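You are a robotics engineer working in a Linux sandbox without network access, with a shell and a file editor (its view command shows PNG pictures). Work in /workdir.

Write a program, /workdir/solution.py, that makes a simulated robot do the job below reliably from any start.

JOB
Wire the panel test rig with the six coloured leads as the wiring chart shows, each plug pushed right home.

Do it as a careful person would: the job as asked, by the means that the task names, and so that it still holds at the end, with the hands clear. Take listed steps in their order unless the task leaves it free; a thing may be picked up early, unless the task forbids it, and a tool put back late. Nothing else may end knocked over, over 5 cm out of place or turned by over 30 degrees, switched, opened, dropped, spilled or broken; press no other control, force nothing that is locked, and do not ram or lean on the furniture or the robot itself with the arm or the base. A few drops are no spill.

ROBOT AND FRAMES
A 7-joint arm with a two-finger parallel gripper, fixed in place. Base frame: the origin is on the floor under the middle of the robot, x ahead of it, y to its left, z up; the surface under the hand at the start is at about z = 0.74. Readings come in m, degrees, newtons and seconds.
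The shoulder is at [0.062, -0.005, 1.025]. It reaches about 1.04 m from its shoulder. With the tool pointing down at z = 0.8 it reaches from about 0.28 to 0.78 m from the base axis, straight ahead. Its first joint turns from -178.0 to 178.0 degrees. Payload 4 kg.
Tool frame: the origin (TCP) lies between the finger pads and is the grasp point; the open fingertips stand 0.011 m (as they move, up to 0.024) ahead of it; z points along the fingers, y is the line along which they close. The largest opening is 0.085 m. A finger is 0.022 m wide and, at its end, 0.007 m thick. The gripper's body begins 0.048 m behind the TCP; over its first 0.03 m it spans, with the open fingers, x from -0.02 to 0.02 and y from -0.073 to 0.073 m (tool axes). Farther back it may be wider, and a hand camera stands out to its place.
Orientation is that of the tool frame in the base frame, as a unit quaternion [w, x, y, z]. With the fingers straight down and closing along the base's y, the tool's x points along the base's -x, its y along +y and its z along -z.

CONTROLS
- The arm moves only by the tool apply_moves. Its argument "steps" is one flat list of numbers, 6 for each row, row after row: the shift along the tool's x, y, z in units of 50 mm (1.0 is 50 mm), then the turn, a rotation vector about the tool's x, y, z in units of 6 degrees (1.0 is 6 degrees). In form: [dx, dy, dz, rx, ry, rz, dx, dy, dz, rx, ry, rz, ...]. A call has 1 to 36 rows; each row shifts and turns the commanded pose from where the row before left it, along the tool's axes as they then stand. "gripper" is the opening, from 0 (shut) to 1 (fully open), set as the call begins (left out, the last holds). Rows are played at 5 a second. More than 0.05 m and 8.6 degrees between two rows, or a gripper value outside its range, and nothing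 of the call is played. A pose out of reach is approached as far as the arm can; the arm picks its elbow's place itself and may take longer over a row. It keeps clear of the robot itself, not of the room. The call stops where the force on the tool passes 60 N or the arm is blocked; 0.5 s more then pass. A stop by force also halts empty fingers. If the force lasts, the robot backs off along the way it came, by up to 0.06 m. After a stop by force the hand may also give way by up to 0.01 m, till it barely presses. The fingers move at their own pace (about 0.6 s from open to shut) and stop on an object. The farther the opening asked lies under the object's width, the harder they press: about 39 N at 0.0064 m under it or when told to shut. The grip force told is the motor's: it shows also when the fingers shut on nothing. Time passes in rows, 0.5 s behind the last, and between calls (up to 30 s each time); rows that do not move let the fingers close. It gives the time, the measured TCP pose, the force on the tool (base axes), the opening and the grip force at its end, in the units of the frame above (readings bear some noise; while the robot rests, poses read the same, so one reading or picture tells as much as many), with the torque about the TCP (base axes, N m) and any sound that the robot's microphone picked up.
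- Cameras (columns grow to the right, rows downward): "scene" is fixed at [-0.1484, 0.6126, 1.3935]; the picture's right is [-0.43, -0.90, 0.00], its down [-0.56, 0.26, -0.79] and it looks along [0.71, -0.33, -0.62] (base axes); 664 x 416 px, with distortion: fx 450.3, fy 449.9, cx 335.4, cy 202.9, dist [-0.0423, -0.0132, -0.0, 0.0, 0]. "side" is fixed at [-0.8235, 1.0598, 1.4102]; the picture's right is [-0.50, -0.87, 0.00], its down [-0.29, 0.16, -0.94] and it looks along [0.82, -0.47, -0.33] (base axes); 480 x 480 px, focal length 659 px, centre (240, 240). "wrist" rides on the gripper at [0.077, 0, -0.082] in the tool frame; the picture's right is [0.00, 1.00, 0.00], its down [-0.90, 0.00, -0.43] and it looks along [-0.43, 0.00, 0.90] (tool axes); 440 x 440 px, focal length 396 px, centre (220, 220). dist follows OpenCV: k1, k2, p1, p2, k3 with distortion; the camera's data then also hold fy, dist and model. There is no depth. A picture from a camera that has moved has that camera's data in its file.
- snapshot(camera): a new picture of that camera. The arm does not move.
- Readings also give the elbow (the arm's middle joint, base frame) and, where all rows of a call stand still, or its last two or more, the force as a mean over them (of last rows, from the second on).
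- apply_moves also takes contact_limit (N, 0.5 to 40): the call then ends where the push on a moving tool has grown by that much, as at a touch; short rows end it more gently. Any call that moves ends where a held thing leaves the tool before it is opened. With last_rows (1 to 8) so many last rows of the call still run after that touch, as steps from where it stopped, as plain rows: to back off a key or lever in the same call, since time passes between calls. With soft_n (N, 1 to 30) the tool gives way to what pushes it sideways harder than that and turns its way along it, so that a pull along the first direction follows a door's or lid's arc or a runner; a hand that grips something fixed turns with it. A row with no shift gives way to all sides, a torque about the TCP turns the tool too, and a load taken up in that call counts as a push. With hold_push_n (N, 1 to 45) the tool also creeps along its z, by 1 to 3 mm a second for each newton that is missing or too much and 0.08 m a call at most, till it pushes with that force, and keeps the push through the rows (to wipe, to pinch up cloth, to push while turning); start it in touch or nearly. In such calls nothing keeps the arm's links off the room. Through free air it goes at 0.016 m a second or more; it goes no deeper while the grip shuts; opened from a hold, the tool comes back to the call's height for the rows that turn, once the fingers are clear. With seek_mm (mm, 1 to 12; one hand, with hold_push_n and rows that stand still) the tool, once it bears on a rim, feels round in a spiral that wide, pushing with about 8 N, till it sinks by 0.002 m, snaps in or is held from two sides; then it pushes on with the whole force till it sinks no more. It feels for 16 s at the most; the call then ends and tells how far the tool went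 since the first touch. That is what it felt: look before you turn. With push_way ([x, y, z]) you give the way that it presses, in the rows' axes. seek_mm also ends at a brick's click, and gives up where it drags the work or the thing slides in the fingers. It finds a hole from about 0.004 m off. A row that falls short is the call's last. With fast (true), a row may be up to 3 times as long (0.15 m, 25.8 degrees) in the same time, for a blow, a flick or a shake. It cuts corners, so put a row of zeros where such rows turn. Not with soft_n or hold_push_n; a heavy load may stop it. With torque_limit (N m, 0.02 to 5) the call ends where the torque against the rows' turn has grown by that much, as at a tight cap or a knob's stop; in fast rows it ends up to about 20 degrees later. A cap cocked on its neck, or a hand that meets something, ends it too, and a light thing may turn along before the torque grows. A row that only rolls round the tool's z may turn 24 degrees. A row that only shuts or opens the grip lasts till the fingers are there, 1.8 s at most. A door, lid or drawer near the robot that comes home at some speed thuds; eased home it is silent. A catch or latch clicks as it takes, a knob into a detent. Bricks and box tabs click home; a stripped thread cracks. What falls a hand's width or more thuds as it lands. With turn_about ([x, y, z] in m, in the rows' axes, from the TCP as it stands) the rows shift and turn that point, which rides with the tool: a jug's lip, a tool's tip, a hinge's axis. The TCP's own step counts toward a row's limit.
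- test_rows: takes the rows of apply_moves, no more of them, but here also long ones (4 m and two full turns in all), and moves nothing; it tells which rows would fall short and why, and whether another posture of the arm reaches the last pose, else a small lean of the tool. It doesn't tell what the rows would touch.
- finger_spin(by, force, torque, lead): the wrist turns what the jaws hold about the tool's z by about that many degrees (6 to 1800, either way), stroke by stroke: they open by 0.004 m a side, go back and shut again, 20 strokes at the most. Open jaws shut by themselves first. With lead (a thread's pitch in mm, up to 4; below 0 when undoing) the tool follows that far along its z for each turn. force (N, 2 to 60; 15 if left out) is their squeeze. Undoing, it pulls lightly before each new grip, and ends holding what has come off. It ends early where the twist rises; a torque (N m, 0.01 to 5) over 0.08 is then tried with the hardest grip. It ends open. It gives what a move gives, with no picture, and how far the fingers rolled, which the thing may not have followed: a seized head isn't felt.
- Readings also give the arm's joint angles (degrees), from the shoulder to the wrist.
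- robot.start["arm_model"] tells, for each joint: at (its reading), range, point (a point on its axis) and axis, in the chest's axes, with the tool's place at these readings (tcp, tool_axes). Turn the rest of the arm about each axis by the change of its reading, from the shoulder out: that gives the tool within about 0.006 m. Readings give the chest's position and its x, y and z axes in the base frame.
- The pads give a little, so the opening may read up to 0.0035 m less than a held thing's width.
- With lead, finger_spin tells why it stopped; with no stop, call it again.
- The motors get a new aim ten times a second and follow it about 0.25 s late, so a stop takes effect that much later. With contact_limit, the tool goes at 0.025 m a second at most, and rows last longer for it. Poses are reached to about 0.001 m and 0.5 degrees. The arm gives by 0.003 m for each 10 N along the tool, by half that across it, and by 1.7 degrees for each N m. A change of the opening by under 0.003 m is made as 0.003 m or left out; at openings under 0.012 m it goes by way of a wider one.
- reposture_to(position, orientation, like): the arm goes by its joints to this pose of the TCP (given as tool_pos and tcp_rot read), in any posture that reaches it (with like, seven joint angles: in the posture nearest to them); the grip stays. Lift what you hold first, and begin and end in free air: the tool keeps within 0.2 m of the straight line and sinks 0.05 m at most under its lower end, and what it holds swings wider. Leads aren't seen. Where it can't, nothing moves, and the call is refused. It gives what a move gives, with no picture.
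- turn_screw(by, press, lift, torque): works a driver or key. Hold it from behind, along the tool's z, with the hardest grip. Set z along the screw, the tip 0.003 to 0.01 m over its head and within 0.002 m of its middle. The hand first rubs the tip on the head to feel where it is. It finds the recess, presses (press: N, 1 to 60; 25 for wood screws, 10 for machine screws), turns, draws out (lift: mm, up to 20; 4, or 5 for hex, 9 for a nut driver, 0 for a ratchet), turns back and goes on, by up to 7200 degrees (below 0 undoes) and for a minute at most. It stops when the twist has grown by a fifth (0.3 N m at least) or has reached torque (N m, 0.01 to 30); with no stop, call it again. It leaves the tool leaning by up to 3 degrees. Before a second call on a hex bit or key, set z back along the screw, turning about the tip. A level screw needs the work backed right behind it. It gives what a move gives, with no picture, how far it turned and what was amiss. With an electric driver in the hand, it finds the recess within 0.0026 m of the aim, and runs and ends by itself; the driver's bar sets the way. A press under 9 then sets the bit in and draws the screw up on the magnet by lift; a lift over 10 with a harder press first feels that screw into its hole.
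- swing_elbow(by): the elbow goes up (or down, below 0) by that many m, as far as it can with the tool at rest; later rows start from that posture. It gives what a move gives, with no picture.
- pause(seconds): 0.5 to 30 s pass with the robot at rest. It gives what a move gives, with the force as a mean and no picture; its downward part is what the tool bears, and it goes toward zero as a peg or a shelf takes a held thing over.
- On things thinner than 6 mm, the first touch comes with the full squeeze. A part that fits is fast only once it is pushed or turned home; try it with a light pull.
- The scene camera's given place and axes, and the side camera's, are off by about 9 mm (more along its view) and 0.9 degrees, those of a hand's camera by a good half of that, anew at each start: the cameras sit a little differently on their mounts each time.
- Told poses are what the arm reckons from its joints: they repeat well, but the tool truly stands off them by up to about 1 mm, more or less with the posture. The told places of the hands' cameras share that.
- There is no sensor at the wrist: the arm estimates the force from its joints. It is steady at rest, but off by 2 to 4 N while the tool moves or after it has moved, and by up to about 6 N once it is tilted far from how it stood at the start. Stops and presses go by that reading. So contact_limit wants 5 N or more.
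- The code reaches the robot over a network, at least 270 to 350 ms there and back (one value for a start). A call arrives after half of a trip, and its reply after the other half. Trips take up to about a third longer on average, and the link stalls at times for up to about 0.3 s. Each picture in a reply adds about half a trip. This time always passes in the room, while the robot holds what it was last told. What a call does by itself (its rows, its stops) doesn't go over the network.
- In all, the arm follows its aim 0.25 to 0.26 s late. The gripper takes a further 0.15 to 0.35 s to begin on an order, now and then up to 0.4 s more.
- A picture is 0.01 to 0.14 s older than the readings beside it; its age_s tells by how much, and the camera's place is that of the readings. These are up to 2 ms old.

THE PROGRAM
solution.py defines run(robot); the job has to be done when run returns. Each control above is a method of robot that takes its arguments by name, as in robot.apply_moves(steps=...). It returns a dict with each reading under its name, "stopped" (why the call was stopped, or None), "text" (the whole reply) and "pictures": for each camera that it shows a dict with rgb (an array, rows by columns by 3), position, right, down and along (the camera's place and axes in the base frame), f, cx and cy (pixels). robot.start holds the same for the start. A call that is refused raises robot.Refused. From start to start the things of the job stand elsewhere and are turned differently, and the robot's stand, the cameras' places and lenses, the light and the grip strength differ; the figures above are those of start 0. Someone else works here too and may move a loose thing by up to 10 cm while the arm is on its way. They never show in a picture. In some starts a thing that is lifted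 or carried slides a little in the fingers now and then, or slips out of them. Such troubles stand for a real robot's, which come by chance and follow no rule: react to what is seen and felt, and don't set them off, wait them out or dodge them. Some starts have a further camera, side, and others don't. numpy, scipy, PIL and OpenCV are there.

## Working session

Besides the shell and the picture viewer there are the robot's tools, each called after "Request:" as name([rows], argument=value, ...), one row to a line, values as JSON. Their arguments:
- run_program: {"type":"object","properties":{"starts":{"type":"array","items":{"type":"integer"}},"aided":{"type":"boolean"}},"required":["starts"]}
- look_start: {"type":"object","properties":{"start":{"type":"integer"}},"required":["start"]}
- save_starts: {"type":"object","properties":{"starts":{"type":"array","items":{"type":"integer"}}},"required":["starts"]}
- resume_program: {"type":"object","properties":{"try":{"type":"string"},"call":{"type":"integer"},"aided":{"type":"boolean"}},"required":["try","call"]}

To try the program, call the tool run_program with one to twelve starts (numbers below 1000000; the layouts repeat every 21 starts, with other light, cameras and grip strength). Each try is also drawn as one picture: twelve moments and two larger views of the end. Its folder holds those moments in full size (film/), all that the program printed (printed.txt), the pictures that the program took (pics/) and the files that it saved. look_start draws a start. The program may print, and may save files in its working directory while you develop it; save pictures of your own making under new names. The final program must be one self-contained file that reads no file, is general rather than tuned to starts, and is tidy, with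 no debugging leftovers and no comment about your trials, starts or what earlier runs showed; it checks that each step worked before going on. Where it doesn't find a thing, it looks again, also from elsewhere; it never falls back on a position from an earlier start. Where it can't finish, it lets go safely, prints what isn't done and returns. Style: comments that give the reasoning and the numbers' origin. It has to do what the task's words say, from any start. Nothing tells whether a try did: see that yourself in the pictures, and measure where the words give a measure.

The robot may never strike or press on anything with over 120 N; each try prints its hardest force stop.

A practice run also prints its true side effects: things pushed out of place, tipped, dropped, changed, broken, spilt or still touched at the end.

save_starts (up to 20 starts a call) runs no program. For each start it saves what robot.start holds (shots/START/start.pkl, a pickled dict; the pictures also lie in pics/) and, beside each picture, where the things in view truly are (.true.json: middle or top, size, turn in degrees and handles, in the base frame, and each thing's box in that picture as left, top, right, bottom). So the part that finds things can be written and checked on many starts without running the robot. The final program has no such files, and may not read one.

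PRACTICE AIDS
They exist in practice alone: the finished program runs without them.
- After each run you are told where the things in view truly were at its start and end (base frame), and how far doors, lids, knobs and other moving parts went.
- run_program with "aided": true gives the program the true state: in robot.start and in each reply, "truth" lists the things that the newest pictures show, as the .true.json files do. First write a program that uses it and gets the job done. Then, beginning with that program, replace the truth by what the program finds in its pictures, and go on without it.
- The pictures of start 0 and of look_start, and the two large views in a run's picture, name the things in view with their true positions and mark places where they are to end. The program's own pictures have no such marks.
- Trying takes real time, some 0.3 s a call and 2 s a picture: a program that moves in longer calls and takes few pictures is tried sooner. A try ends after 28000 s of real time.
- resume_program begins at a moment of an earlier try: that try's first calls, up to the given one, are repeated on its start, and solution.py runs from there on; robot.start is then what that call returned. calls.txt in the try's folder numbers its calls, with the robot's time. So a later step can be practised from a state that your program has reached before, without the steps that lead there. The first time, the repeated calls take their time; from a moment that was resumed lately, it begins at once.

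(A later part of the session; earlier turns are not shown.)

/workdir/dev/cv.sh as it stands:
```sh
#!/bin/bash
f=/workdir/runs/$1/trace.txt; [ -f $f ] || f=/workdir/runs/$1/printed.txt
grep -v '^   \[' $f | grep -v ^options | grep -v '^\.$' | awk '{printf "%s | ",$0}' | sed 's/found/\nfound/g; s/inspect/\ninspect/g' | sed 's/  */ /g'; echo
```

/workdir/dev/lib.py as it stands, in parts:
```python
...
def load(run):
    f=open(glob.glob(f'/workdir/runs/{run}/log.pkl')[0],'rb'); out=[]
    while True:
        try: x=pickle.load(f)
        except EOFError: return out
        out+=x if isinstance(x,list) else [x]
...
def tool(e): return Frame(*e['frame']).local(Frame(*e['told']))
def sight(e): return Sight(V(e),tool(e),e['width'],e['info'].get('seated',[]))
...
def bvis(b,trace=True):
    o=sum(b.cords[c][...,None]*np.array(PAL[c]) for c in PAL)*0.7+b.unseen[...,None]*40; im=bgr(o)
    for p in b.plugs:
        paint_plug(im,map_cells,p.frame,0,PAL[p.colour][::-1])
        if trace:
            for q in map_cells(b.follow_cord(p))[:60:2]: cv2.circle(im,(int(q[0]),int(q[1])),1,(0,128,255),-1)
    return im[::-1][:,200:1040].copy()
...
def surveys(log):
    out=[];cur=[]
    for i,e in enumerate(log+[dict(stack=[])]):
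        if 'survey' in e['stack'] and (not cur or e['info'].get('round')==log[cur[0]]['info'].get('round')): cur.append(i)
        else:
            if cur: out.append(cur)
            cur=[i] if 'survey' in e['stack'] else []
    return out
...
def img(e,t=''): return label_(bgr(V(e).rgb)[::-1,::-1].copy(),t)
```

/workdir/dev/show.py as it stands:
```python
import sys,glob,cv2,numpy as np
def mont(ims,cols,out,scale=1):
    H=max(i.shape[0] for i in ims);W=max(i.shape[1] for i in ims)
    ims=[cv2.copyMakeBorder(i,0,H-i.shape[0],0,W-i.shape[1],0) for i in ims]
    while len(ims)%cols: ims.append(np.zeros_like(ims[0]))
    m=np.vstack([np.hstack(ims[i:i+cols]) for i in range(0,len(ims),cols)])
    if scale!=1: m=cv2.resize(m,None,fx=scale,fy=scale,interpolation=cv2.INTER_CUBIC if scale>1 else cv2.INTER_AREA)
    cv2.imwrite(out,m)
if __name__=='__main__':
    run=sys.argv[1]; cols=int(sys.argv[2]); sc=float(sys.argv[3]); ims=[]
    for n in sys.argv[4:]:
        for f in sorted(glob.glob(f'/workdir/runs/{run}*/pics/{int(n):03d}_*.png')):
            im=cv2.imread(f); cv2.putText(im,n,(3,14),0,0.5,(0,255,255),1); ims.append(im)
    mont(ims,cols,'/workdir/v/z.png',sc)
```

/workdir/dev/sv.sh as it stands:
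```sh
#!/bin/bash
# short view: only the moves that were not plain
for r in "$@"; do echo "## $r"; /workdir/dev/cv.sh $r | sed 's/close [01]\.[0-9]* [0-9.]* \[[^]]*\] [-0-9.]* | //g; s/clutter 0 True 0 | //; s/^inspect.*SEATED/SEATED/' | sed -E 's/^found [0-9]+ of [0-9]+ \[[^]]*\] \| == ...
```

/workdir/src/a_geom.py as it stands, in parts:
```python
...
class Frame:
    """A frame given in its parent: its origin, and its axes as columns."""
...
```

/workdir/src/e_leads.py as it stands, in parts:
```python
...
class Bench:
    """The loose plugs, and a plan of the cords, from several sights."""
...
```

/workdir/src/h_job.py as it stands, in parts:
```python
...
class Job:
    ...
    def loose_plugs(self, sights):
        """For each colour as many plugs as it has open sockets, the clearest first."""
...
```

Request:
run_program(starts=[7,8,14,15,10,12,19,20,6,0])

```text
start 7: the program ran to its end; ended at 1006 s after 545 calls; force stops 0; side effects: none; picture: runs/019_start7/film.png
truly, at the start (base frame, m): red test lead middle [0.213, 0.303, 0.744]; red plug middle [0.321, 0.366, 0.746], turned -71.0 degrees; red plug middle [0.34, 0.307, 0.746], turned -75.0 degrees; black test lead middle [0.161, 0.357, 0.744]; black plug middle [0.243, 0.454, 0.746], turned -55.0 degrees; black plug middle [0.281, 0.399, 0.746], turned -57.0 degrees; blue test lead middle [0.339, 0.204, 0.743]; blue plug middle [0.411, 0.308, 0.746], turned -50.0 degrees; blue plug middle [0.454, 0.258, 0.746], turned -50.0 degrees; yellow test lead middle [0.469, 0.043, 0.744]; yellow plug middle [0.566, 0.128, 0.746], turned -58.0 degrees; yellow plug middle [0.59, 0.068, 0.746], turned -63.0 degrees; white test lead middle [0.636, -0.065, 0.743]; white plug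 middle [0.686, 0.051, 0.746], turned -38.0 degrees; white plug middle [0.738, 0.01, 0.746], turned -38.0 degrees; green test lead middle [0.422, 0.1, 0.744]
truly, at the end (base frame, m): red test lead middle [0.309, 0.369, 0.776]; red plug middle [0.325, 0.504, 0.782], turned 135.0 degrees; red plug middle [0.421, 0.407, 0.782], turned -45.0 degrees; black test lead middle [0.322, 0.351, 0.777]; black plug middle [0.356, 0.473, 0.782], turned -45.0 degrees; black plug middle [0.45, 0.379, 0.782], turned -45.0 degrees; blue test lead middle [0.48, 0.199, 0.771]; blue plug middle [0.478, 0.351, 0.782], turned -45.0 degrees; blue plug middle [0.646, 0.184, 0.782], turned -45.0 degrees; yellow test lead middle [0.486, 0.201, 0.766]; yellow plug middle [0.615, 0.214, 0.782], turned -45.0 degrees; yellow plug middle [0.507, 0.323, 0.782], turned -45.0 degrees; white test lead middle [0.571, 0.131, 0.772]; white plug middle [0.731, 0.099, 0.782], turned -45.0 degrees; white plug middle [0.535, 0.294, 0.782], turned -44.0 degrees; green test lead middle [0.544, 0.131, 0.761]
SEATED 12
rss 375 MB

start 8: the program ran to its end; ended at 815 s after 445 calls; force stops 0; side effects: none; picture: runs/019_start8/film.png
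truly, at the start (base frame, m): red test lead middle [0.304, 0.381, 0.743]; red plug middle [0.409, 0.458, 0.746], turned -64.0 degrees; red plug middle [0.426, 0.395, 0.746], turned -68.0 degrees; black test lead middle [0.287, 0.404, 0.745]; black plug middle [0.294, 0.53, 0.746], turned -23.0 degrees; black plug middle [0.381, 0.5, 0.746], turned -28.0 degrees; blue test lead middle [0.408, 0.269, 0.743]; blue plug middle [0.481, 0.372, 0.746], turned -51.0 degrees; blue plug middle [0.523, 0.321, 0.746], turned -51.0 degrees; yellow test lead middle [0.564, 0.146, 0.743]; yellow plug middle [0.644, 0.246, 0.746], turned -55.0 degrees; yellow plug middle [0.682, 0.191, 0.746], turned -55.0 degrees; white test lead middle [0.69, -0.035, 0.743]; white plug middle [0.712, 0.09, 0.746], turned -25.0 degrees; white plug middle [0.771, 0.062, 0.746], turned -25.0 degrees; green test lead middle [0.514, 0.214, 0.743]
truly, at the end (base frame, m): red test lead middle [0.369, 0.438, 0.76]; red plug middle [0.396, 0.575, 0.782], turned -45.0 degrees; red plug middle [0.493, 0.478, 0.782], turned -45.0 degrees; black test lead middle [0.408, 0.424, 0.763]; black plug middle [0.521, 0.45, 0.782], turned -45.0 degrees; black plug middle [0.427, 0.544, 0.782], turned -45.0 degrees; blue test lead middle [0.553, 0.27, 0.763]; blue plug middle [0.549, 0.422, 0.782], turned -45.0 degrees; blue plug middle [0.716, 0.254, 0.782], turned -46.0 degrees; yellow test lead middle [0.569, 0.264, 0.762]; yellow plug middle [0.685, 0.285, 0.782], turned -45.0 degrees; yellow plug middle [0.577, 0.393, 0.782], turned -45.0 degrees; white test lead middle [0.642, 0.202, 0.773]; white plug middle [0.801, 0.169, 0.782], turned -45.0 degrees; white plug middle [0.606, 0.365, 0.782], turned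 -45.0 degrees; green test lead middle [0.616, 0.2, 0.761]
SEATED 12
rss 379 MB

start 14: the program ran to its end; ended at 1062 s after 594 calls; force stops 0; side effects: none; picture: runs/019_start14/film.png
truly, at the start (base frame, m): red test lead middle [0.366, -0.17, 0.743]; red plug middle [0.475, -0.106, 0.746], turned -75.0 degrees; red plug middle [0.493, -0.169, 0.746], turned -75.0 degrees; black test lead middle [0.332, -0.042, 0.743]; black plug middle [0.451, -0.001, 0.746], turned -86.0 degrees; black plug middle [0.456, -0.067, 0.746], turned -86.0 degrees; blue test lead middle [0.338, -0.303, 0.743]; blue plug middle [0.442, -0.23, 0.746], turned -70.0 degrees; blue plug middle [0.464, -0.292, 0.746], turned -70.0 degrees; yellow test lead middle [0.299, -0.472, 0.744]; yellow plug middle [0.424, -0.452, 0.746], turned -96.0 degrees; yellow plug middle [0.417, -0.518, 0.746], turned -97.0 degrees; white test lead middle [0.369, -0.524, 0.743]; white plug middle [0.494, -0.502, 0.746], turned -95.0 degrees; white plug middle [0.488, -0.568, 0.746], turned -95.0 degrees; green test lead middle [0.374, -0.4, 0.743]
truly, at the end (base frame, m): red test lead middle [0.419, -0.097, 0.762]; red plug middle [0.536, -0.023, 0.782], turned -90.0 degrees; red plug middle [0.537, -0.16, 0.782], turned -90.0 degrees; black test lead middle [0.437, -0.139, 0.764]; black plug middle [0.537, -0.2, 0.782], turned -90.0 degrees; black plug middle [0.536, -0.067, 0.782], turned -90.0 degrees; blue test lead middle [0.444, -0.357, 0.774]; blue plug middle [0.537, -0.477, 0.782], turned -90.0 degrees; blue plug middle [0.537, -0.24, 0.782], turned -90.0 degrees; yellow test lead middle [0.43, -0.378, 0.769]; yellow plug middle [0.537, -0.28, 0.782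], turned -90.0 degrees; yellow plug middle [0.537, -0.433, 0.782], turned -90.0 degrees; white test lead middle [0.44, -0.457, 0.763]; white plug middle [0.537, -0.32, 0.782], turned -89.0 degrees; white plug middle [0.537, -0.597, 0.782], turned -90.0 degrees; green test lead middle [0.432, -0.436, 0.757]
SEATED 12
rss 400 MB

start 15: the program ran to its end; ended at 774 s after 452 calls; force stops 0; side effects: none; picture: runs/019_start15/film.png
truly, at the start (base frame, m): red test lead middle [0.348, -0.041, 0.743]; red plug middle [0.471, -0.008, 0.746], turned -90.0 degrees; red plug middle [0.471, -0.074, 0.746], turned -90.0 degrees; black test lead middle [0.378, 0.175, 0.743]; black plug middle [0.498, 0.136, 0.746], turned -123.0 degrees; black plug middle [0.462, 0.081, 0.746], turned -123.0 degrees; blue test lead middle [0.343, -0.149, 0.743]; blue plug middle [0.465, -0.115, 0.746], turned -90.0 degrees; blue plug middle [0.465, -0.181, 0.746], turned -90.0 degrees; yellow test lead middle [0.297, -0.314, 0.744]; yellow plug middle [0.415, -0.267, 0.746], turned -84.0 degrees; yellow plug middle [0.422, -0.333, 0.746], turned -84.0 degrees; white test lead middle [0.367, -0.486, 0.743]; white plug middle [0.49, -0.457, 0.746], turned -92.0 degrees; white plug middle [0.488, -0.523, 0.746], turned -92.0 degrees; green test lead middle [0.362, -0.271, 0.743]
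truly, at the end (base frame, m): red test lead middle [0.42, 0.002, 0.761]; red plug middle [0.536, 0.077, 0.782], turned -90.0 degrees; red plug middle [0.537, -0.06, 0.782], turned -90.0 degrees; black test lead middle [0.418, -0.035, 0.764]; black plug middle [0.536, 0.033, 0.782], turned -90.0 degrees; black plug middle [0.537, -0.1, 0.782], turned -90.0 degrees; blue test lead middle [0.439, -0.252, 0.771]; blue plug middle [0.537, -0.377, 0.782], turned -90.0 degrees; blue plug middle [0.537, -0.14, 0.782], turned -90.0 degrees; yellow test lead middle [0.422, -0.267, 0.761]; yellow plug middle [0.537, -0.18, 0.782], turned -90.0 degrees; yellow plug middle [0.537, -0.333, 0.782], turned -90.0 degrees; white test lead middle [0.439, -0.361, 0.765]; white plug middle [0.537, -0.22, 0.782], turned -89.0 degrees; white plug middle [0.537, -0.497, 0.782], turned -90.0 degrees; green test lead middle [0.43, -0.345, 0.757]
SEATED 12
rss 372 MB

start 10: the program ran to its end; ended at 1053 s after 595 calls; force stops 0; side effects: none; picture: runs/019_start10/film.png
truly, at the start (base frame, m): red test lead middle [0.288, 0.37, 0.743]; red plug middle [0.361, 0.475, 0.746], turned -50.0 degrees; red plug middle [0.401, 0.423, 0.746], turned -47.0 degrees; black test lead middle [0.215, 0.33, 0.742]; black plug middle [0.258, 0.45, 0.746], turned -34.0 degrees; black plug middle [0.311, 0.411, 0.746], turned -38.0 degrees; blue test lead middle [0.418, 0.288, 0.743]; blue plug middle [0.455, 0.409, 0.746], turned -32.0 degrees; blue plug middle [0.511, 0.374, 0.746], turned -32.0 degrees; yellow test lead middle [0.402, 0.162, 0.742]; yellow plug middle [0.497, 0.247, 0.746], turned -65.0 degrees; yellow plug middle [0.524, 0.187, 0.747], turned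 -60.0 degrees; white test lead middle [0.627, 0.116, 0.743]; white plug middle [0.705, 0.215, 0.746], turned -53.0 degrees; white plug middle [0.745, 0.162, 0.746], turned -53.0 degrees; green test lead middle [0.49, 0.221, 0.743]
truly, at the end (base frame, m): red test lead middle [0.337, 0.47, 0.762]; red plug middle [0.36, 0.611, 0.782], turned -45.0 degrees; red plug middle [0.457, 0.514, 0.782], turned -45.0 degrees; black test lead middle [0.35, 0.455, 0.762]; black plug middle [0.391, 0.579, 0.782], turned -45.0 degrees; black plug middle [0.485, 0.485, 0.782], turned -45.0 degrees; blue test lead middle [0.529, 0.31, 0.77]; blue plug middle [0.681, 0.29, 0.782], turned -45.0 degrees; blue plug middle [0.514, 0.457, 0.782], turned -45.0 degrees; yellow test lead middle [0.53, 0.281, 0.765]; yellow plug middle [0.542, 0.429, 0.782], turned -45.0 degrees; yellow plug middle [0.65, 0.321, 0.782], turned -45.0 degrees; white test lead middle [0.595, 0.25, 0.78]; white plug middle [0.57, 0.4, 0.782], turned 136.0 degrees; white plug middle [0.766, 0.205, 0.782], turned -45.0 degrees; green test lead middle [0.585, 0.228, 0.761]
SEATED 12
rss 383 MB

start 12: the program ran to its end; ended at 878 s after 486 calls; force stops 0; side effects: none; picture: runs/019_start12/film.png
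truly, at the start (base frame, m): red test lead middle [0.281, 0.357, 0.743]; red plug middle [0.336, 0.479, 0.746], turned -37.0 degrees; red plug middle [0.372, 0.43, 0.746], turned -34.0 degrees; black test lead middle [0.234, 0.451, 0.743]; black plug middle [0.264, 0.574, 0.746], turned -29.0 degrees; black plug middle [0.322, 0.543, 0.746], turned -29.0 degrees; blue test lead middle [0.355, 0.319, 0.744]; blue plug middle [0.43, 0.412, 0.746], turned -57.0 degrees; blue plug middle [0.478, 0.368, 0.746], turned -54.0 degrees; yellow test lead middle [0.584, 0.15, 0.743]; yellow plug middle [0.614, 0.267, 0.746], turned -42.0 degrees; yellow plug middle [0.677, 0.243, 0.746], turned -30.0 degrees; white test lead middle [0.597, 0.113, 0.744]; white plug middle [0.694, 0.194, 0.746], turned -65.0 degrees; white plug middle [0.722, 0.134, 0.746], turned -65.0 degrees; green test lead middle [0.417, 0.254, 0.743]
truly, at the end (base frame, m): red test lead middle [0.384, 0.463, 0.775]; red plug middle [0.457, 0.514, 0.782], turned -45.0 degrees; red plug middle [0.36, 0.611, 0.782], turned 136.0 degrees; black test lead middle [0.357, 0.447, 0.762]; black plug middle [0.391, 0.579, 0.782], turned -45.0 degrees; black plug middle [0.485, 0.485, 0.782], turned -45.0 degrees; blue test lead middle [0.519, 0.335, 0.788]; blue plug middle [0.681, 0.29, 0.782], turned -45.0 degrees; blue plug middle [0.514, 0.457, 0.782], turned -45.0 degrees; yellow test lead middle [0.552, 0.303, 0.76]; yellow plug middle [0.542, 0.429, 0.782], turned -45.0 degrees; yellow plug middle [0.65, 0.321, 0.782], turned -45.0 degrees; white test lead middle [0.609, 0.245, 0.773]; white plug middle [0.766, 0.205, 0.782], turned -45.0 degrees; white plug middle [0.57, 0.4, 0.782], turned -44.0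 degrees; green test lead middle [0.592, 0.222, 0.76]
SEATED 12
rss 389 MB

start 19: the program ran to its end; ended at 970 s after 535 calls; force stops 0; side effects: none; picture: runs/019_start19/film.png
truly, at the start (base frame, m): red test lead middle [0.319, 0.398, 0.744]; red plug middle [0.429, 0.473, 0.746], turned -64.0 degrees; red plug middle [0.434, 0.416, 0.746], turned -58.0 degrees; black test lead middle [0.27, 0.433, 0.744]; black plug middle [0.282, 0.558, 0.746], turned -21.0 degrees; black plug middle [0.344, 0.538, 0.746], turned -22.0 degrees; blue test lead middle [0.407, 0.283, 0.743]; blue plug middle [0.481, 0.385, 0.746], turned -51.0 degrees; blue plug middle [0.523, 0.334, 0.746], turned -51.0 degrees; yellow test lead middle [0.583, 0.104, 0.744]; yellow plug middle [0.63, 0.219, 0.746], turned -38.0 degrees; yellow plug middle [0.686, 0.182, 0.746], turned -36.0 degrees; white test lead middle [0.573, 0.036, 0.743]; white plug middle [0.675, 0.106, 0.746], turned -75.0 degrees; white plug middle [0.705, 0.039, 0.746], turned -72.0 degrees; green test lead middle [0.51, 0.172, 0.743]
truly, at the end (base frame, m): red test lead middle [0.365, 0.44, 0.76]; red plug middle [0.396, 0.575, 0.782], turned -45.0 degrees; red plug middle [0.492, 0.478, 0.782], turned -45.0 degrees; black test lead middle [0.408, 0.424, 0.763]; black plug middle [0.521, 0.45, 0.782], turned -45.0 degrees; black plug middle [0.427, 0.544, 0.782], turned -45.0 degrees; blue test lead middle [0.561, 0.272, 0.772]; blue plug middle [0.717, 0.254, 0.782], turned -45.0 degrees; blue plug middle [0.549, 0.422, 0.782], turned -45.0 degrees; yellow test lead middle [0.563, 0.247, 0.762]; yellow plug middle [0.577, 0.393, 0.782], turned -45.0 degrees; yellow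 plug middle [0.686, 0.285, 0.782], turned -45.0 degrees; white test lead middle [0.636, 0.203, 0.769]; white plug middle [0.801, 0.169, 0.782], turned -45.0 degrees; white plug middle [0.606, 0.365, 0.782], turned -45.0 degrees; green test lead middle [0.619, 0.194, 0.762]
SEATED 12
rss 379 MB

start 20: the program ran to its end; ended at 949 s after 516 calls; force stops 0; side effects: none; picture: runs/019_start20/film.png
truly, at the start (base frame, m): red test lead middle [0.31, 0.304, 0.744]; red plug middle [0.375, 0.414, 0.746], turned -38.0 degrees; red plug middle [0.418, 0.368, 0.746], turned -46.0 degrees; black test lead middle [0.245, 0.319, 0.744]; black plug middle [0.253, 0.446, 0.746], turned -19.0 degrees; black plug middle [0.315, 0.425, 0.746], turned -20.0 degrees; blue test lead middle [0.374, 0.244, 0.743]; blue plug middle [0.453, 0.343, 0.746], turned -54.0 degrees; blue plug middle [0.492, 0.289, 0.746], turned -54.0 degrees; yellow test lead middle [0.508, 0.061, 0.743]; yellow plug middle [0.573, 0.175, 0.746], turned -41.0 degrees; yellow plug middle [0.612, 0.124, 0.746], turned -44.0 degrees; white test lead middle [0.601, 0.016, 0.743]; white plug middle [0.705, 0.086, 0.746], turned -70.0 degrees; white plug middle [0.727, 0.024, 0.746], turned -73.0 degrees; green test lead middle [0.508, 0.166, 0.743]
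truly, at the end (base frame, m): red test lead middle [0.328, 0.406, 0.762]; red plug middle [0.36, 0.54, 0.782], turned -46.0 degrees; red plug middle [0.457, 0.443, 0.782], turned -45.0 degrees; black test lead middle [0.372, 0.386, 0.765]; black plug middle [0.485, 0.415, 0.782], turned -45.0 degrees; black plug middle [0.391, 0.509, 0.782], turned -45.0 degrees; blue test lead middle [0.521, 0.229, 0.762]; blue plug middle [0.514, 0.386, 0.782], turned -45.0 degrees; blue plug middle [0.681, 0.219, 0.782], turned -45.0 degrees; yellow test lead middle [0.544, 0.221, 0.763]; yellow plug middle [0.65, 0.25, 0.782], turned -45.0 degrees; yellow plug middle [0.542, 0.358, 0.782], turned -45.0 degrees; white test lead middle [0.606, 0.172, 0.773]; white plug middle [0.766, 0.134, 0.782], turned -45.0 degrees; white plug middle [0.57, 0.33, 0.782], turned -45.0 degrees; green test lead middle [0.584, 0.159, 0.762]
SEATED 12
rss 381 MB

start 6: the program ran to its end; ended at 948 s after 516 calls; force stops 0; side effects: none; picture: runs/019_start6/film.png
truly, at the start (base frame, m): red test lead middle [0.399, 0.241, 0.743]; red plug middle [0.453, 0.356, 0.746], turned -40.0 degrees; red plug middle [0.504, 0.313, 0.746], turned -40.0 degrees; black test lead middle [0.244, 0.294, 0.743]; black plug middle [0.321, 0.395, 0.746], turned -53.0 degrees; black plug middle [0.361, 0.342, 0.746], turned -53.0 degrees; blue test lead middle [0.487, 0.151, 0.743]; blue plug middle [0.523, 0.272, 0.746], turned -31.0 degrees; blue plug middle [0.579, 0.238, 0.746], turned -31.0 degrees; yellow test lead middle [0.547, -0.013, 0.743]; yellow plug middle [0.621, 0.089, 0.746], turned -51.0 degrees; yellow plug middle [0.663, 0.038, 0.746], turned -51.0 degrees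; white test lead middle [0.685, -0.052, 0.743]; white plug middle [0.751, 0.057, 0.746], turned -46.0 degrees; white plug middle [0.796, 0.009, 0.746], turned -46.0 degrees; green test lead middle [0.55, 0.098, 0.743]
truly, at the end (base frame, m): red test lead middle [0.408, 0.328, 0.762]; red plug middle [0.431, 0.469, 0.782], turned -45.0 degrees; red plug middle [0.528, 0.372, 0.782], turned -45.0 degrees; black test lead middle [0.42, 0.314, 0.762]; black plug middle [0.462, 0.438, 0.782], turned -45.0 degrees; black plug middle [0.556, 0.344, 0.782], turned -45.0 degrees; blue test lead middle [0.591, 0.16, 0.765]; blue plug middle [0.584, 0.316, 0.782], turned -45.0 degrees; blue plug middle [0.752, 0.148, 0.782], turned -45.0 degrees; yellow test lead middle [0.607, 0.157, 0.766]; yellow plug middle [0.721, 0.179, 0.782], turned -45.0 degrees; yellow plug middle [0.613, 0.287, 0.782], turned -45.0 degrees; white test lead middle [0.672, 0.091, 0.765]; white plug middle [0.641, 0.259, 0.782], turned -45.0 degrees; white plug middle [0.837, 0.063, 0.782], turned -45.0 degrees; green test lead middle [0.653, 0.093, 0.762]
SEATED 12
rss 381 MB

start 0: the program ran to its end; ended at 1695 s after 976 calls; force stops 0; side effects: none; picture: runs/019_start0/film.png
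truly, at the start (base frame, m): red test lead middle [0.391, 0.349, 0.743]; red plug middle [0.429, 0.47, 0.746], turned -32.0 degrees; red plug middle [0.485, 0.435, 0.746], turned -32.0 degrees; black test lead middle [0.24, 0.423, 0.743]; black plug middle [0.281, 0.543, 0.746], turned -34.0 degrees; black plug middle [0.336, 0.506, 0.746], turned -34.0 degrees; blue test lead middle [0.454, 0.27, 0.743]; blue plug middle [0.503, 0.387, 0.746], turned -38.0 degrees; blue plug middle [0.555, 0.347, 0.746], turned -38.0 degrees; yellow test lead middle [0.624, 0.112, 0.743]; yellow plug middle [0.649, 0.236, 0.746], turned -27.0 degrees; yellow plug middle [0.708, 0.206, 0.746], turned -27.0 degrees; white test lead middle [0.692, -0.049, 0.743]; white plug middle [0.691, 0.078, 0.746], turned -15.0 degrees; white plug middle [0.755, 0.062, 0.746], turned -15.0 degrees; green test lead middle [0.439, 0.182, 0.744]
truly, at the end (base frame, m): red test lead middle [0.366, 0.439, 0.761]; red plug middle [0.396, 0.575, 0.782], turned -45.0 degrees; red plug middle [0.492, 0.478, 0.782], turned -45.0 degrees; black test lead middle [0.391, 0.412, 0.763]; black plug middle [0.427, 0.544, 0.782], turned -45.0 degrees; black plug middle [0.521, 0.45, 0.782], turned -45.0 degrees; blue test lead middle [0.566, 0.26, 0.761]; blue plug middle [0.549, 0.422, 0.782], turned -45.0 degrees; blue plug middle [0.717, 0.254, 0.782], turned -45.0 degrees; yellow test lead middle [0.568, 0.251, 0.773]; yellow plug middle [0.577, 0.393, 0.782], turned 135.0 degrees; yellow plug middle [0.686, 0.285, 0.782], turned -44.0 degrees; white test lead middle [0.645, 0.201, 0.768]; white plug middle [0.801, 0.169, 0.782], turned -45.0 degrees; white plug middle [0.606, 0.365, 0.782], turned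 -44.0 degrees; green test lead middle [0.639, 0.207, 0.765]
SEATED 12
rss 378 MB
```

```bash
cd /workdir && dev/sv.sh 019_start{0,7,8,14,15,10,12,19,20,6} | cut -c1-420; head -8 runs/019_start8/trace.txt | cut -c1-150
```

```text
## 019_start0
found 12 of 12 [] | === take red [160. -36.] 103 -> 2 | held 0.83 [ 2.4 -1. -0.9] -1.6 -10.5 | depth [136.7 -10.7 40.8] | gap 2 4.04 0.84 | shove width 0.0072 | snap 20 | gap 2 -0.79 0.84 | 
green>7 white>11 green>10 blue>4 black>3 red>0 black>1 
found 4 of 4 [] | === take yellow [416. -61.] 109 -> 8 | clutter 198 True 0 | spots 97 46 17 | dig out yellow length 134 [ 457. -188.] 98 | cord width 0.0029 | set down [ 393. -226.] 120 | 
found 4 of 4 [] | === take yellow [494. -83.] 59 -> 8 | clutter 423 True 0 | spots 94 46 16 | dig out yellow length 130 [ 419. -193.] 53 | cord width 0.0 | 
found 4 of 4 [] | === take blue [275. -49.] 94 -> 9 | held 0.78 [ 2.2 -0.9 -1.2] -1.5 -9.5 | depth [453.5 -10.2 40.8] | snap 25 | gap 9 -1.14 0.81 | 
yellow>5 
found 2 of 2 [] | === take yellow [486. -77.] 59 -> 8 | clutter 474 True 0 | spots 29 23 13 | dig out yellow length 110 [ 416. -163.] 59 | cord width 0.0023 | set down [ 380. -206.] 120 | 
found 2 of 2 [] | === take yellow [349. -94.] 99 -> 8 | clutter 21 True 0 | spots 29 23 10 | dig out yellow length 98 [ 369. -192.] 119 | cord width 0.0023 | set down [ 329. -208.] 90 | 
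found 2 of 2 [0.87] | === take yellow [ 327. -122.] 49 -> 8 | clutter 176 True 0 | spots 24 18 8 | dig out yellow length 86 [ 286. -199.] 73 | cord width 0.0029 | set down [ 368. -193.] 105 | 
found 2 of 2 [] | === take yellow [ 371. -188.] -145 -> 8 | clutter 338 False 0 | spots 22 16 118 | dig out yellow length 114 [ 465. -163.] 104 | cord not there | 
found 2 of 2 [] | === take yellow [ 371. -188.] -145 -> 8 | clutter 303 False 1 | spots 22 16 109 | dig out yellow length 114 [ 466. -163.] 101 | cord not there | 
found 2 of 2 [] | === take yellow [ 371. -188.] -146 -> 8 | clutter 323 False 2 | spots 22 16 111 | dig out yellow length 114 [ 465. -163.] 104 | cord not there | 
found 2 of 2 [] | === take yellow [ 370. -188.] -146 -> 8 | clutter 312 False 3 | spots 22 16 102 | dig out yellow length 114 [ 465. -163.] 103 | cord not there | 
white>6 
found 1 of 1 [] | === take yellow [ 370. -188.] -145 -> 8 | clutter 320 False 4 | spots 23 17 165 | dig out yellow length 118 [ 465. -161.] 93 | cord not there | 
found 1 of 1 [] | === take yellow [ 370. -188.] -145 -> 8 | clutter 327 False 5 | spots 23 17 156 | dig out yellow length 118 [ 465. -162.] 93 | cord not there | 
found 1 of 1 [] | === take yellow [ 370. -188.] -145 -> 8 | clutter 322 False 6 | spots 22 16 200 | dig out yellow length 114 [ 465. -159.] 101 | cord not there | 
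found 1 of 1 [] | === take yellow [ 370. -188.] -145 -> 8 | clutter 321 False 7 | spots 23 17 149 | dig out yellow length 118 [ 466. -162.] 93 | cord not there | 
found 1 of 1 [] | === take yellow [ 370. -188.] -145 -> 8 | clutter 317 False 8 | spots 22 16 161 | dig out yellow length 114 [ 465. -162.] 93 | cord not there | 
found 1 of 1 [] | === take yellow [ 371. -188.] -145 -> 8 | clutter 333 False 9 | spots 22 16 177 | dig out yellow length 114 [ 466. -161.] 96 | cord not there | 
found 1 of 1 [] | === take yellow [ 370. -188.] -145 -> 8 | clutter 309 False 10 | spots 22 16 200 | dig out yellow length 114 [ 465. -160.] 95 | cord not there | 
found 1 of 1 [] | === take yellow [ 371. -188.] -145 -> 8 | clutter 303 False 11 | spots 23 17 149 | dig out yellow length 118 [ 466. -162.] 86 | cord not there | 
found 1 of 1 [] | === take yellow [ 371. -187.] -145 -> 8 | clutter 325 False 12 | spots 23 17 147 | dig out yellow length 118 [ 466. -161.] 91 | cord not there | 
found 1 of 1 [] | === take yellow [ 370. -189.] -144 -> 8 | clutter 304 False 13 | spots 22 16 173 | dig out yellow length 114 [ 465. -160.] 96 | cord not there | 
found 1 of 1 [] | === take yellow [ 370. -188.] -145 -> 8 | clutter 290 False 14 | spots 22 16 170 | dig out yellow length 114 [ 466. -160.] 98 | cord not there | 
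found 1 of 1 [] | === take yellow [ 370. -188.] -145 -> 8 | clutter 306 False 15 | spots 23 17 168 | dig out yellow length 118 [ 465. -162.] 91 | cord not there | 
found 1 of 1 [] | === take yellow [ 371. -188.] -145 -> 8 | clutter 309 False 16 | spots 22 16 180 | dig out yellow length 114 [ 466. -159.] 99 | cord not there | 
found 1 of 1 [] | === take yellow [ 371. -188.] -145 -> 8 | clutter 296 False 17 | spots 22 16 171 | dig out yellow length 114 [ 465. -160.] 98 | cord not there | 
found 1 of 1 [] | === take yellow [ 371. -188.] -145 -> 8 | clutter 290 False 18 | spots 22 16 181 | dig out yellow length 114 [ 466. -160.] 98 | cord not there | 
found 1 of 1 [] | === take yellow [ 371. -188.] -145 -> 8 | clutter 310 False 19 | spots 22 16 183 | dig out yellow length 114 [ 465. -160.] 100 | cord not there | 
found 1 of 1 [] | === take yellow [ 370. -188.] -145 -> 8 | clutter 306 False 20 | spots 23 17 167 | dig out yellow length 118 [ 465. -162.] 93 | cord not there | 
found 1 of 1 [] | === take yellow [ 370. -188.] -145 -> 8 | clutter 298 False 21 | spots 22 16 180 | dig out yellow length 114 [ 465. -161.] 99 | cord not there | 
found 1 of 1 [] | === take yellow [ 371. -188.] -145 -> 8 | clutter 279 False 22 | spots 22 16 204 | dig out yellow length 54 [ 415. -159.] -161 | cord width 0.0032 | set down [ 509. -224.] 90 | 
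found 1 of 1 [] | === take yellow [ 534. -200.] 47 -> 8 | held 0.83 [ 2.4 -1.1 -2.3] 9.4 -10.3 | depth [409.7 -9.9 40.8] | gap 8 3.64 0.8 | shove width 0.0072 | snap 20 | gap 8 -0.48 0.82 | 
SEATED 12 | 
## 019_start7
found 12 of 12 [] | === take green [329. -90.] 85 -> 7 | held 0.75 [ 2.6 -0.4 -1.1] -1.7 -10.8 | depth [337.3 -4.6 40.4] | snap 25 | gap 7 -0.62 0.8 | 
found 11 of 11 [] | === take blue [201. -76.] 85 -> 4 | held 0.79 [ 2.8 -0. -1.3] -1.7 -10.0 | depth [216.9 -8.6 40.8] | snap 25 | gap 4 -0.78 0.83 | 
found 10 of 10 [] | === take black [ 45. -105.] 80 -> 1 | go back 0.0 | 
white>11 green>10 red>2 
found 7 of 7 [0.82] | === take yellow [494. -55.] 113 -> 8 | clutter 393 True 0 | spots 110 46 34 | dig out yellow length 234 [ 412. -231.] 88 | cord width 0.0029 | set down [ 269. -246.] 45 | 
blue>9 yellow>5 
found 5 of 5 [] | === take yellow [ 479. -177.] -9 -> 8 | clutter 68 True 0 | spots 62 46 6 | dig out yellow length 70 [ 412. -166.] -13 | cord width 0.0029 | set down [ 476. -216.] 60 | 
yellow>8 white>6 
found 3 of 3 [] | === take black [ 41. -100.] 86 -> 3 | clutter 0 True 1 | held 0.71 [ 0.2 0. -0.3] 1.6 -8.2 | depth [177.2 -7.4 40.2] | snap 20 | gap 3 -0.62 0.9 | 
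found 2 of 2 [] | === take black [-36. -97.] 127 -> 1 | held 0.84 [ 2.8 -0. -1.3] -1.5 -10.5 | depth [44. -4.6 40. ] | snap 25 | gap 1 -1.21 0.93 | 
found 1 of 1 [] | === take red [ 94. -93.] 160 -> 0 | clutter 18 True 0 | spots 42 36 5 | dig out red length 54 [ 144. -118.] 148 | cord width 0.0029 | set down [ 6. -164.] 90 | go back 0.0029 | 
found 1 of 1 [] | === take red [ 93. -90.] 156 -> 0 | clutter 0 True 1 | held 0.76 [ 4.2 -0.3 -4. ] 8.5 -12.1 | depth [ 0.1 -5.5 39.9] | gap 0 5.45 0.86 | shove width 0.0072 | snap 20 | gap 0 -1.08 0.86 | 
SEATED 12 | 
## 019_start8
white>11 green>10 green>7 blue>4 black>1 red>2 yellow>8 blue>9 yellow>5 white>6 red>0 black>3 
SEATED 12 | 
## 019_start14
red>2 blue>4 
found 10 of 10 [] | === take yellow [ 430. -110.] 84 -> 5 | clutter 448 True 0 | spots 37 31 20 | dig out yellow length 150 [ 411. -261.] 81 | cord width 0.0029 | set down [ 366. -210.] 120 | 
found 10 of 10 [] | === take white [546. -47.] 85 -> 11 | go back 0.0 | 
found 10 of 10 [] | === take yellow [320. -72.] 124 -> 5 | held 0.84 [ 6.7 -0.1 -4.5] 11.7 -15.8 | depth [256.8 -4.8 40.3] | gap 5 5.96 0.81 | shove width 0.0072 | snap 20 | gap 5 -0.36 0.81 | 
green>7 
found 8 of 8 [] | === take white [480. -42.] 85 -> 6 | held 0.84 [ 0.3 -0.4 -0.6] -0.1 -8.1 | depth [297.2 -7.4 40.9] | snap 25 | gap 6 0.1 0.86 | 
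black>1 black>3 
found 5 of 5 [] | === take red [ 79. -61.] 103 -> 0 | clutter 78 True 0 | spots 96 46 22 | dig out red length 166 [ 140. -215.] 139 | cord width 0.0029 | set down [ 93. -224.] 120 | 
found 5 of 5 [] | === take red [ 68. -66.] 76 -> 0 | clutter 289 True 0 | spots 96 46 3 | dig out red length 54 [ 56. -117.] 81 | cord width 0.0032 | set down [ 19. -164.] 90 | 
red>0 
found 4 of 4 [] | === take white [558. -65.] 53 -> 11 | clutter 0 True 1 | held 0.72 [-0.5 -0.3 0.3] -0.2 -7.0 | depth [574. -12. 41.4] | snap 20 | gap 11 -0.15 0.78 | 
green>10 
found 2 of 2 [] | === take yellow [ 471. -136.] 24 -> 8 | clutter 305 True 0 | spots 94 46 16 | dig out yellow length 130 [ 352. -197.] 28 | cord width 0.0032 | set down [ 419. -210.] 90 | 
found 2 of 2 [] | === take yellow [419. -93.] 79 -> 8 | held 0.86 [ 0.5 -0.2 -1.3] 3.8 -7.4 | 
yellow>8 blue>9 
SEATED 12 | 
## 019_start15
found 12 of 12 [] | === take yellow [ 409. -114.] 97 -> 8 | held 0.84 [ 0.2 -0.5 0. ] 0.8 -8.3 | depth [410.4 -10.9 40.7] | snap 25 | gap 8 -0.51 0.82 | 
red>2 white>11 
found 9 of 9 [] | === take blue [258. -69.] 90 -> 4 | held 0.78 [ 0. -0.1 -0.3] 0.4 -7.9 | depth [217.1 -11.3 40.1] | snap 25 | gap 4 -0.99 0.79 | 
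yellow>5 green>7 white>6 green>10 blue>9 black>3 red>0 black>1 
SEATED 12 | 
## 019_start10
found 12 of 12 [] | === take green [319. -66.] 96 -> 7 | held 0.76 [ 2.6 -0.1 -1.3] -1.7 -10.0 | depth [337.1 -12.1 40.6] | gap 7 4.56 0.81 | shove width 0.0073 | snap 20 | gap 7 -0.96 0.79 | 
black>1 white>11 
found 9 of 9 [] | === take red [ 162. -103.] 87 -> 2 | held 0.84 [ 1. -0.1 0.6] -3.2 -8.6 | depth [136.5 -12.1 41.1] | gap 2 4.11 0.87 | shove width 0.0076 | snap 20 | gap 2 -0.48 0.87 | 
found 8 of 8 [] | === take blue [271. -61.] 103 -> 4 | held 0.78 [ 2.4 -0.2 -1. ] -2.4 -10.2 | depth [216.7 -11.2 41.2] | gap 4 5.93 0.86 | shove width 0.0073 | snap 25 | gap 4 -0.48 0.83 | 
found 7 of 7 [] | === take green [383. -53.] 107 -> 10 | held 0.76 [ 1.6 -0.2 -1.2] -1.6 -8.5 | depth [530.1 -7.2 40.8] | snap 25 | gap 10 -0.67 0.8 | 
found 6 of 6 [] | === take yellow [ 390. -157.] 70 -> 5 | clutter 166 True 0 | spots 30 24 3 | dig out yellow length 54 [ 371. -208.] 68 | cord width 0.0025 | set down [ 394. -132.] 105 | 
red>0 
found 5 of 5 [] | === take yellow [399. -81.] 73 -> 5 | held 0.87 [ 1.1 -0.2 -0.9] 0.4 -9.6 | depth [256.9 -11.7 41.4] | gap 5 3.71 0.85 | shove width 0.0076 | snap 20 | gap 5 -0.24 0.84 | 
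found 4 of 4 [] | === take yellow [ 432. -191.] 59 -> 8 | clutter 500 True 0 | spots 11 5 3 | dig out yellow length 54 [ 402. -239.] 49 | cord width 0.0031 | set down [ 420. -149.] 90 | 
yellow>8 blue>9 
found 2 of 2 [] | === take black [ 115. -188.] 5 -> 3 | clutter 377 True 0 | spots 95 46 6 | dig out black length 70 [ 45. -194.] 4 | cord width 0.0031 | set down [ 185. -180.] 90 | 
found 2 of 2 [] | === take black [ 187. -108.] 93 -> 3 | held 0.86 [ 2. -0.4 -1.3] -0.8 -10.0 | depth [176.6 -10.3 41. ] | snap 25 | gap 3 -0.04 0.95 | 
found 1 of 1 [] | === take white [523. -36.] 86 -> 6 | clutter 425 True 0 | spots 96 46 10 | dig out white length 98 [ 514. -135.] 91 | cord width 0.0028 | set down [ 464. -255.] 60 | 
found 1 of 1 [] | === take white [ 514. -161.] 63 -> 6 | held 0.88 [ 0.2 -0.4 -0.1] -0.2 -8.9 | depth [297. -12.1 41.6] | gap 6 4.6 0.92 | shove width 0.0073 | snap 20 | gap 6 -0.35 0.91 | 
SEATED 12 | 
## 019_start12
white>11 green>10 green>7 blue>4 yellow>5 white>6 
found 6 of 6 [] | === take yellow [497. -22.] 76 -> 8 | clutter 42 True 0 | spots 78 46 151 | dig out yellow length 54 [483. -76.] 72 | cord width 0.0032 | set down [ 496. -239.] 90 | 
yellow>8 blue>9 red>2 black>3 black>1 
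found 1 of 1 [] | === take red [ 285. -122.] -153 -> 0 | clutter 242 False 0 | spots 26 20 202 | dig out red length 58 [ 335. -100.] -160 | cord width 0.0024 | set down [ 273. -213.] 90 | 
red>0 
SEATED 12 | 
## 019_start19
red>2 white>11 green>10 blue>4 yellow>5 black>1 
found 6 of 6 [] | === take green [271. -84.] 121 -> 7 | clutter 445 True 0 | spots 97 46 76 | dig out green length 118 [ 344. -178.] 141 | cord width 0.003 | set down [ 416. -164.] 135 | go back 0.003 | 
red>0 
found 5 of 5 [] | === take green [266. -90.] 126 -> 7 | clutter 107 True 1 | spots 34 28 66 | dig out green length 118 [ 346. -179.] 143 | cord width 0.003 | set down [ 411. -164.] 135 | go back 0.003 | 
found 5 of 5 [] | === take green [263. -96.] 130 -> 7 | clutter 1 True 1 | held 0.76 [ 5.4 0.3 -1.7] -1.6 -14.2 | depth [336.5 -3.3 40.5] | snap 25 | gap 7 -0.81 0.79 | 
found 4 of 4 [] | === take yellow [484. -72.] 97 -> 8 | clutter 70 True 0 | spots 97 46 27 | dig out yellow length 190 [ 401. -215.] 1 | cord width 0.0027 | set down [ 309. -215.] 45 | 
black>3 white>6 
found 2 of 2 [] | === take yellow [ 444. -174.] 10 -> 8 | clutter 300 True 0 | spots 96 46 6 | dig out yellow length 70 [ 376. -190.] 25 | cord width 0.0023 | set down [ 334. -255.] 90 | 
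found 2 of 2 [] | === take yellow [ 338. -184.] 93 -> 8 | held 0.88 [ 1.4 -0.2 -1.3] -0.9 -8.7 | depth [410.1 -9.1 40.9] | snap 25 | gap 8 -0.85 0.86 | 
blue>9 
SEATED 12 | 
## 019_start20
red>2 white>11 
found 10 of 10 [] | === take green [385. -34.] 97 -> 10 | held 0.85 [0.4 0.4 0.1] -1.1 -8.0 | depth [529.6 -7.7 40.9] | snap 25 | gap 10 -0.98 0.82 | 
blue>4 yellow>8 blue>9 black>1 black>3 yellow>5 
found 3 of 3 [] | === take red [105. -21.] 84 -> 0 | clutter 0 False 0 | spots 95 46 3 | dig out red length 54 [103. -76.] 84 | cord width 0.0024 | set down [ 24. -164.] 90 | 
red>0 
found 2 of 2 [] | === take green [310. -40.] 125 -> 7 | clutter 102 True 0 | spots 96 46 26 | dig out green length 186 [ 416. -193.] 128 | cord width 0.0029 | set down [ 482. -212.] 135 | 
found 2 of 2 [] | === take green [ 339. -112.] 161 -> 7 | clutter 472 True 0 | spots 55 46 10 | dig out green length 98 [ 418. -168.] 143 | cord width 0.0019 | set down [ 434. -220.] 75 | 
green>7 white>6 
SEATED 12 | 
## 019_start6
red>2 blue>4 green>7 black>3 black>1 red>0 
found 6 of 6 [] | === take yellow [ 404. -134.] 84 -> 8 | clutter 28 True 0 | spots 32 26 7 | dig out yellow length 78 [ 396. -212.] 86 | cord width 0.0032 | set down [ 434. -186.] 105 | 
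white>11 
found 5 of 5 [] | === take yellow [ 413. -113.] 80 -> 8 | clutter 0 True 1 | held 0.83 [-0.2 0.6 -0.6] 2.0 -7.1 | depth [409.9 -11.4 40.9] | snap 20 | gap 8 -0.34 0.85 | 
blue>9 yellow>5 white>6 
found 1 of 1 [] | === take green [374. -54.] 97 -> 10 | clutter 388 True 0 | spots 96 46 21 | dig out green length 158 [ 370. -210.] 56 | cord width 0.0032 | set down [ 395. -217.] 60 | 
found 1 of 1 [] | === take green [ 401. -136.] 154 -> 10 | clutter 278 True 0 | spots 97 46 7 | dig out green length 78 [ 455. -180.] 76 | cord width 0.0029 | set down [ 577. -186.] 75 | 
green>10 
SEATED 12 | 
   [   0.0 #0] <module>/run/run/__init__ p[ 376.2  -11.1 1129.7] F[0. 0. 0.] w85.1 q[-114, -27, -72, 89, -25, 98, -140] 
   [   1.0 #0] turn_wrist_over/go p[ 376.2  -11.1 1125.3] F[-0.1  0.1 -0.1] w85.1 q[-114, -27, -72, 90, -26, 97, -140] 
   [   4.1 #0] run/run/find_rig/turn_wrist_over p[ 577.7  111.7 1271.4] F[-1.6 -0.8  0.4] w85.1 q[-91, -18, -69, 88, -52, 59, -115] 
   [   9.7 #0] run/run/find_rig/turn_wrist_over p[ 639.8   77.8 1488.9] F[-4.1 -2.9  1.9] w85.1 q[-48, -5, -58, 85, -113, -14, -59] 
   [  12.8 #0] run/run/find_rig/turn_wrist_over p[ 588.7  107.6 1285.1] F[-3.1 -2.2  0.1] w85.1 q[-27, 2, -56, 84, -140, -52, -35] 
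   [  15.8 #0] run/run/find_rig/turn_wrist_over p[ 354.6  209.  1134.7] F[1.  2.1 0.5] w85.1 q[-4, 9, -50, 83, -170, -89, -8] 
   [  17.6 #0] find_rig/go p[ 129.9 -193.1  263.4] F[-1.1 -0.2  1.1] w85.1 q[8, 16, -51, 104, -159, -48, -19] 
   [  21.6 #1] find_rig/go p[ 428.  -193.1  264.1] F[0.1 0.1 0.5] w85.1 q[-25, 34, -57, 85, -155, -58, 15] 
```

```bash
cd /workdir && for s in 019_start19 019_start7 018_start16; do grep -B4 -A1 "^go back 0.00" runs/$s/trace.txt | cut -c1-260; done; cat > dev/t_k.py <<'E'
exec(open('/workdir/dev/lib.py').read())
W={'red': [0, 2], 'black': [1, 3], 'blue': [4, 9], 'yellow': [5, 8], 'white': [6, 11], 'green': [7, 10]}
class A: pass
log=load('019_start0'); sv=surveys(log); g=sv[-5]
ss=[sight(log[i]) for i in g]; a=A(); a.frame=Frame(*log[-1]['frame']); J=Job(a,W); J.seated=set(log[g[0]]['info']['seated'])
b=Bench(ss,J.loose_plugs(ss))
ims=[img(log[i],i) for i in g if 0.3<tool(log[i]).origin[0]<0.55]+[img(log[g[-1]+1]),img(log[g[-1]+2])]
ims.append(cv2.resize(bvis(b)[:,330:770],(440,335))); ims[-1]=cv2.copyMakeBorder(ims[-1],0,105,0,0,0)
mont(ims,3,'v/z.png',1.0)
E
python dev/t_k.py
```

```text
   [ 427.4 #79] move/dig_out/grip p[ 345.6 -179.4   26.6] F[ 0.1 -1.2  2.8] w3.0 q[-8, 57, -48, 95, -133, -46, 37] 
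cord width 0.003
set down [ 416. -164.] 135
   [ 429.7 #79] set_down/go p[ 355.8 -184.6   42.9] F[-0.8  3.6  1.1] w3.0 q[-11, 55, -50, 96, -133, -46, 39] ["stopped in row 1: the force on the tool changed by as much as was asked; the commanded pose now lies on the row's line, as far along as the tool got
go back 0.003
   [ 430.9 #79] go_back/go p[ 346.7 -181.4   29.3] F[-0.9  1.6  0.2] w3.0 q[-7, 57, -49, 95, -133, -47, 37] 
--
   [ 522.5 #97] move/dig_out/grip p[ 347.2 -179.7   26.5] F[ 1.4 -1.6  3.2] w3.0 q[-9, 58, -51, 95, -130, -48, 38] 
cord width 0.003
set down [ 411. -164.] 135
   [ 524.8 #97] set_down/go p[ 357.2 -183.5   43.3] F[-1.9  2.9  0.1] w3.0 q[-12, 57, -53, 95, -131, -48, 40] ["stopped in row 1: the force on the tool changed by as much as was asked; the commanded pose now lies on the row's line, as far along as the tool got
go back 0.003
   [ 526.4 #97] go_back/go p[ 348.2 -181.6   28.8] F[ 0.3  1.  -0.3] w3.0 q[-9, 58, -51, 94, -131, -50, 38] 
   [ 886.8 #155] move/dig_out/grip p[ 146.1 -117.5   27.4] F[-2.2 -0.5  4.2] w2.9 q[1, 71, -77, 111, -102, -64, -6] 
cord width 0.0029
set down [   6. -164.] 90
   [ 889.3 #155] set_down/go p[ 167.2 -124.6   46.8] F[-2.7  4.2  1.4] w2.9 q[-3, 69, -79, 113, -104, -64, -3] ["stopped in row 1: the force on the tool changed by as much as was asked; the commanded pose now lies on the row's line, as far along as the tool go
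go back 0.0029
   [ 891.0 #155] go_back/go p[ 145.8 -118.6   29.2] F[-1.6  1.3  1.9] w2.9 q[1, 70, -77, 111, -103, -64, -5] 
   [ 923.7 #160] move/dig_out/grip p[ 373.8 -173.1   28.3] F[-2.5 -3.1  5.9] w3.2 q[-31, 82, -88, 110, -97, -77, 8] 
cord width 0.0032
set down [ 359. -211.] 15
   [ 930.4 #160] set_down/go p[ 334.9 -124.5  132.9] F[ 7.1  1.3 -2.1] w4.1 q[-22, 71, -95, 102, -108, -83, 6] ["stopped in row 5: the force on the tool changed by as much as was asked; the commanded pose now lies on the row's line, as far along as the tool go
go back 0.0041
   [ 933.8 #160] go_back/go p[ 369.1 -174.1   30.6] F[2.8 0.8 0.1] w3.2 q[-30, 81, -88, 110, -99, -78, 8] 
```

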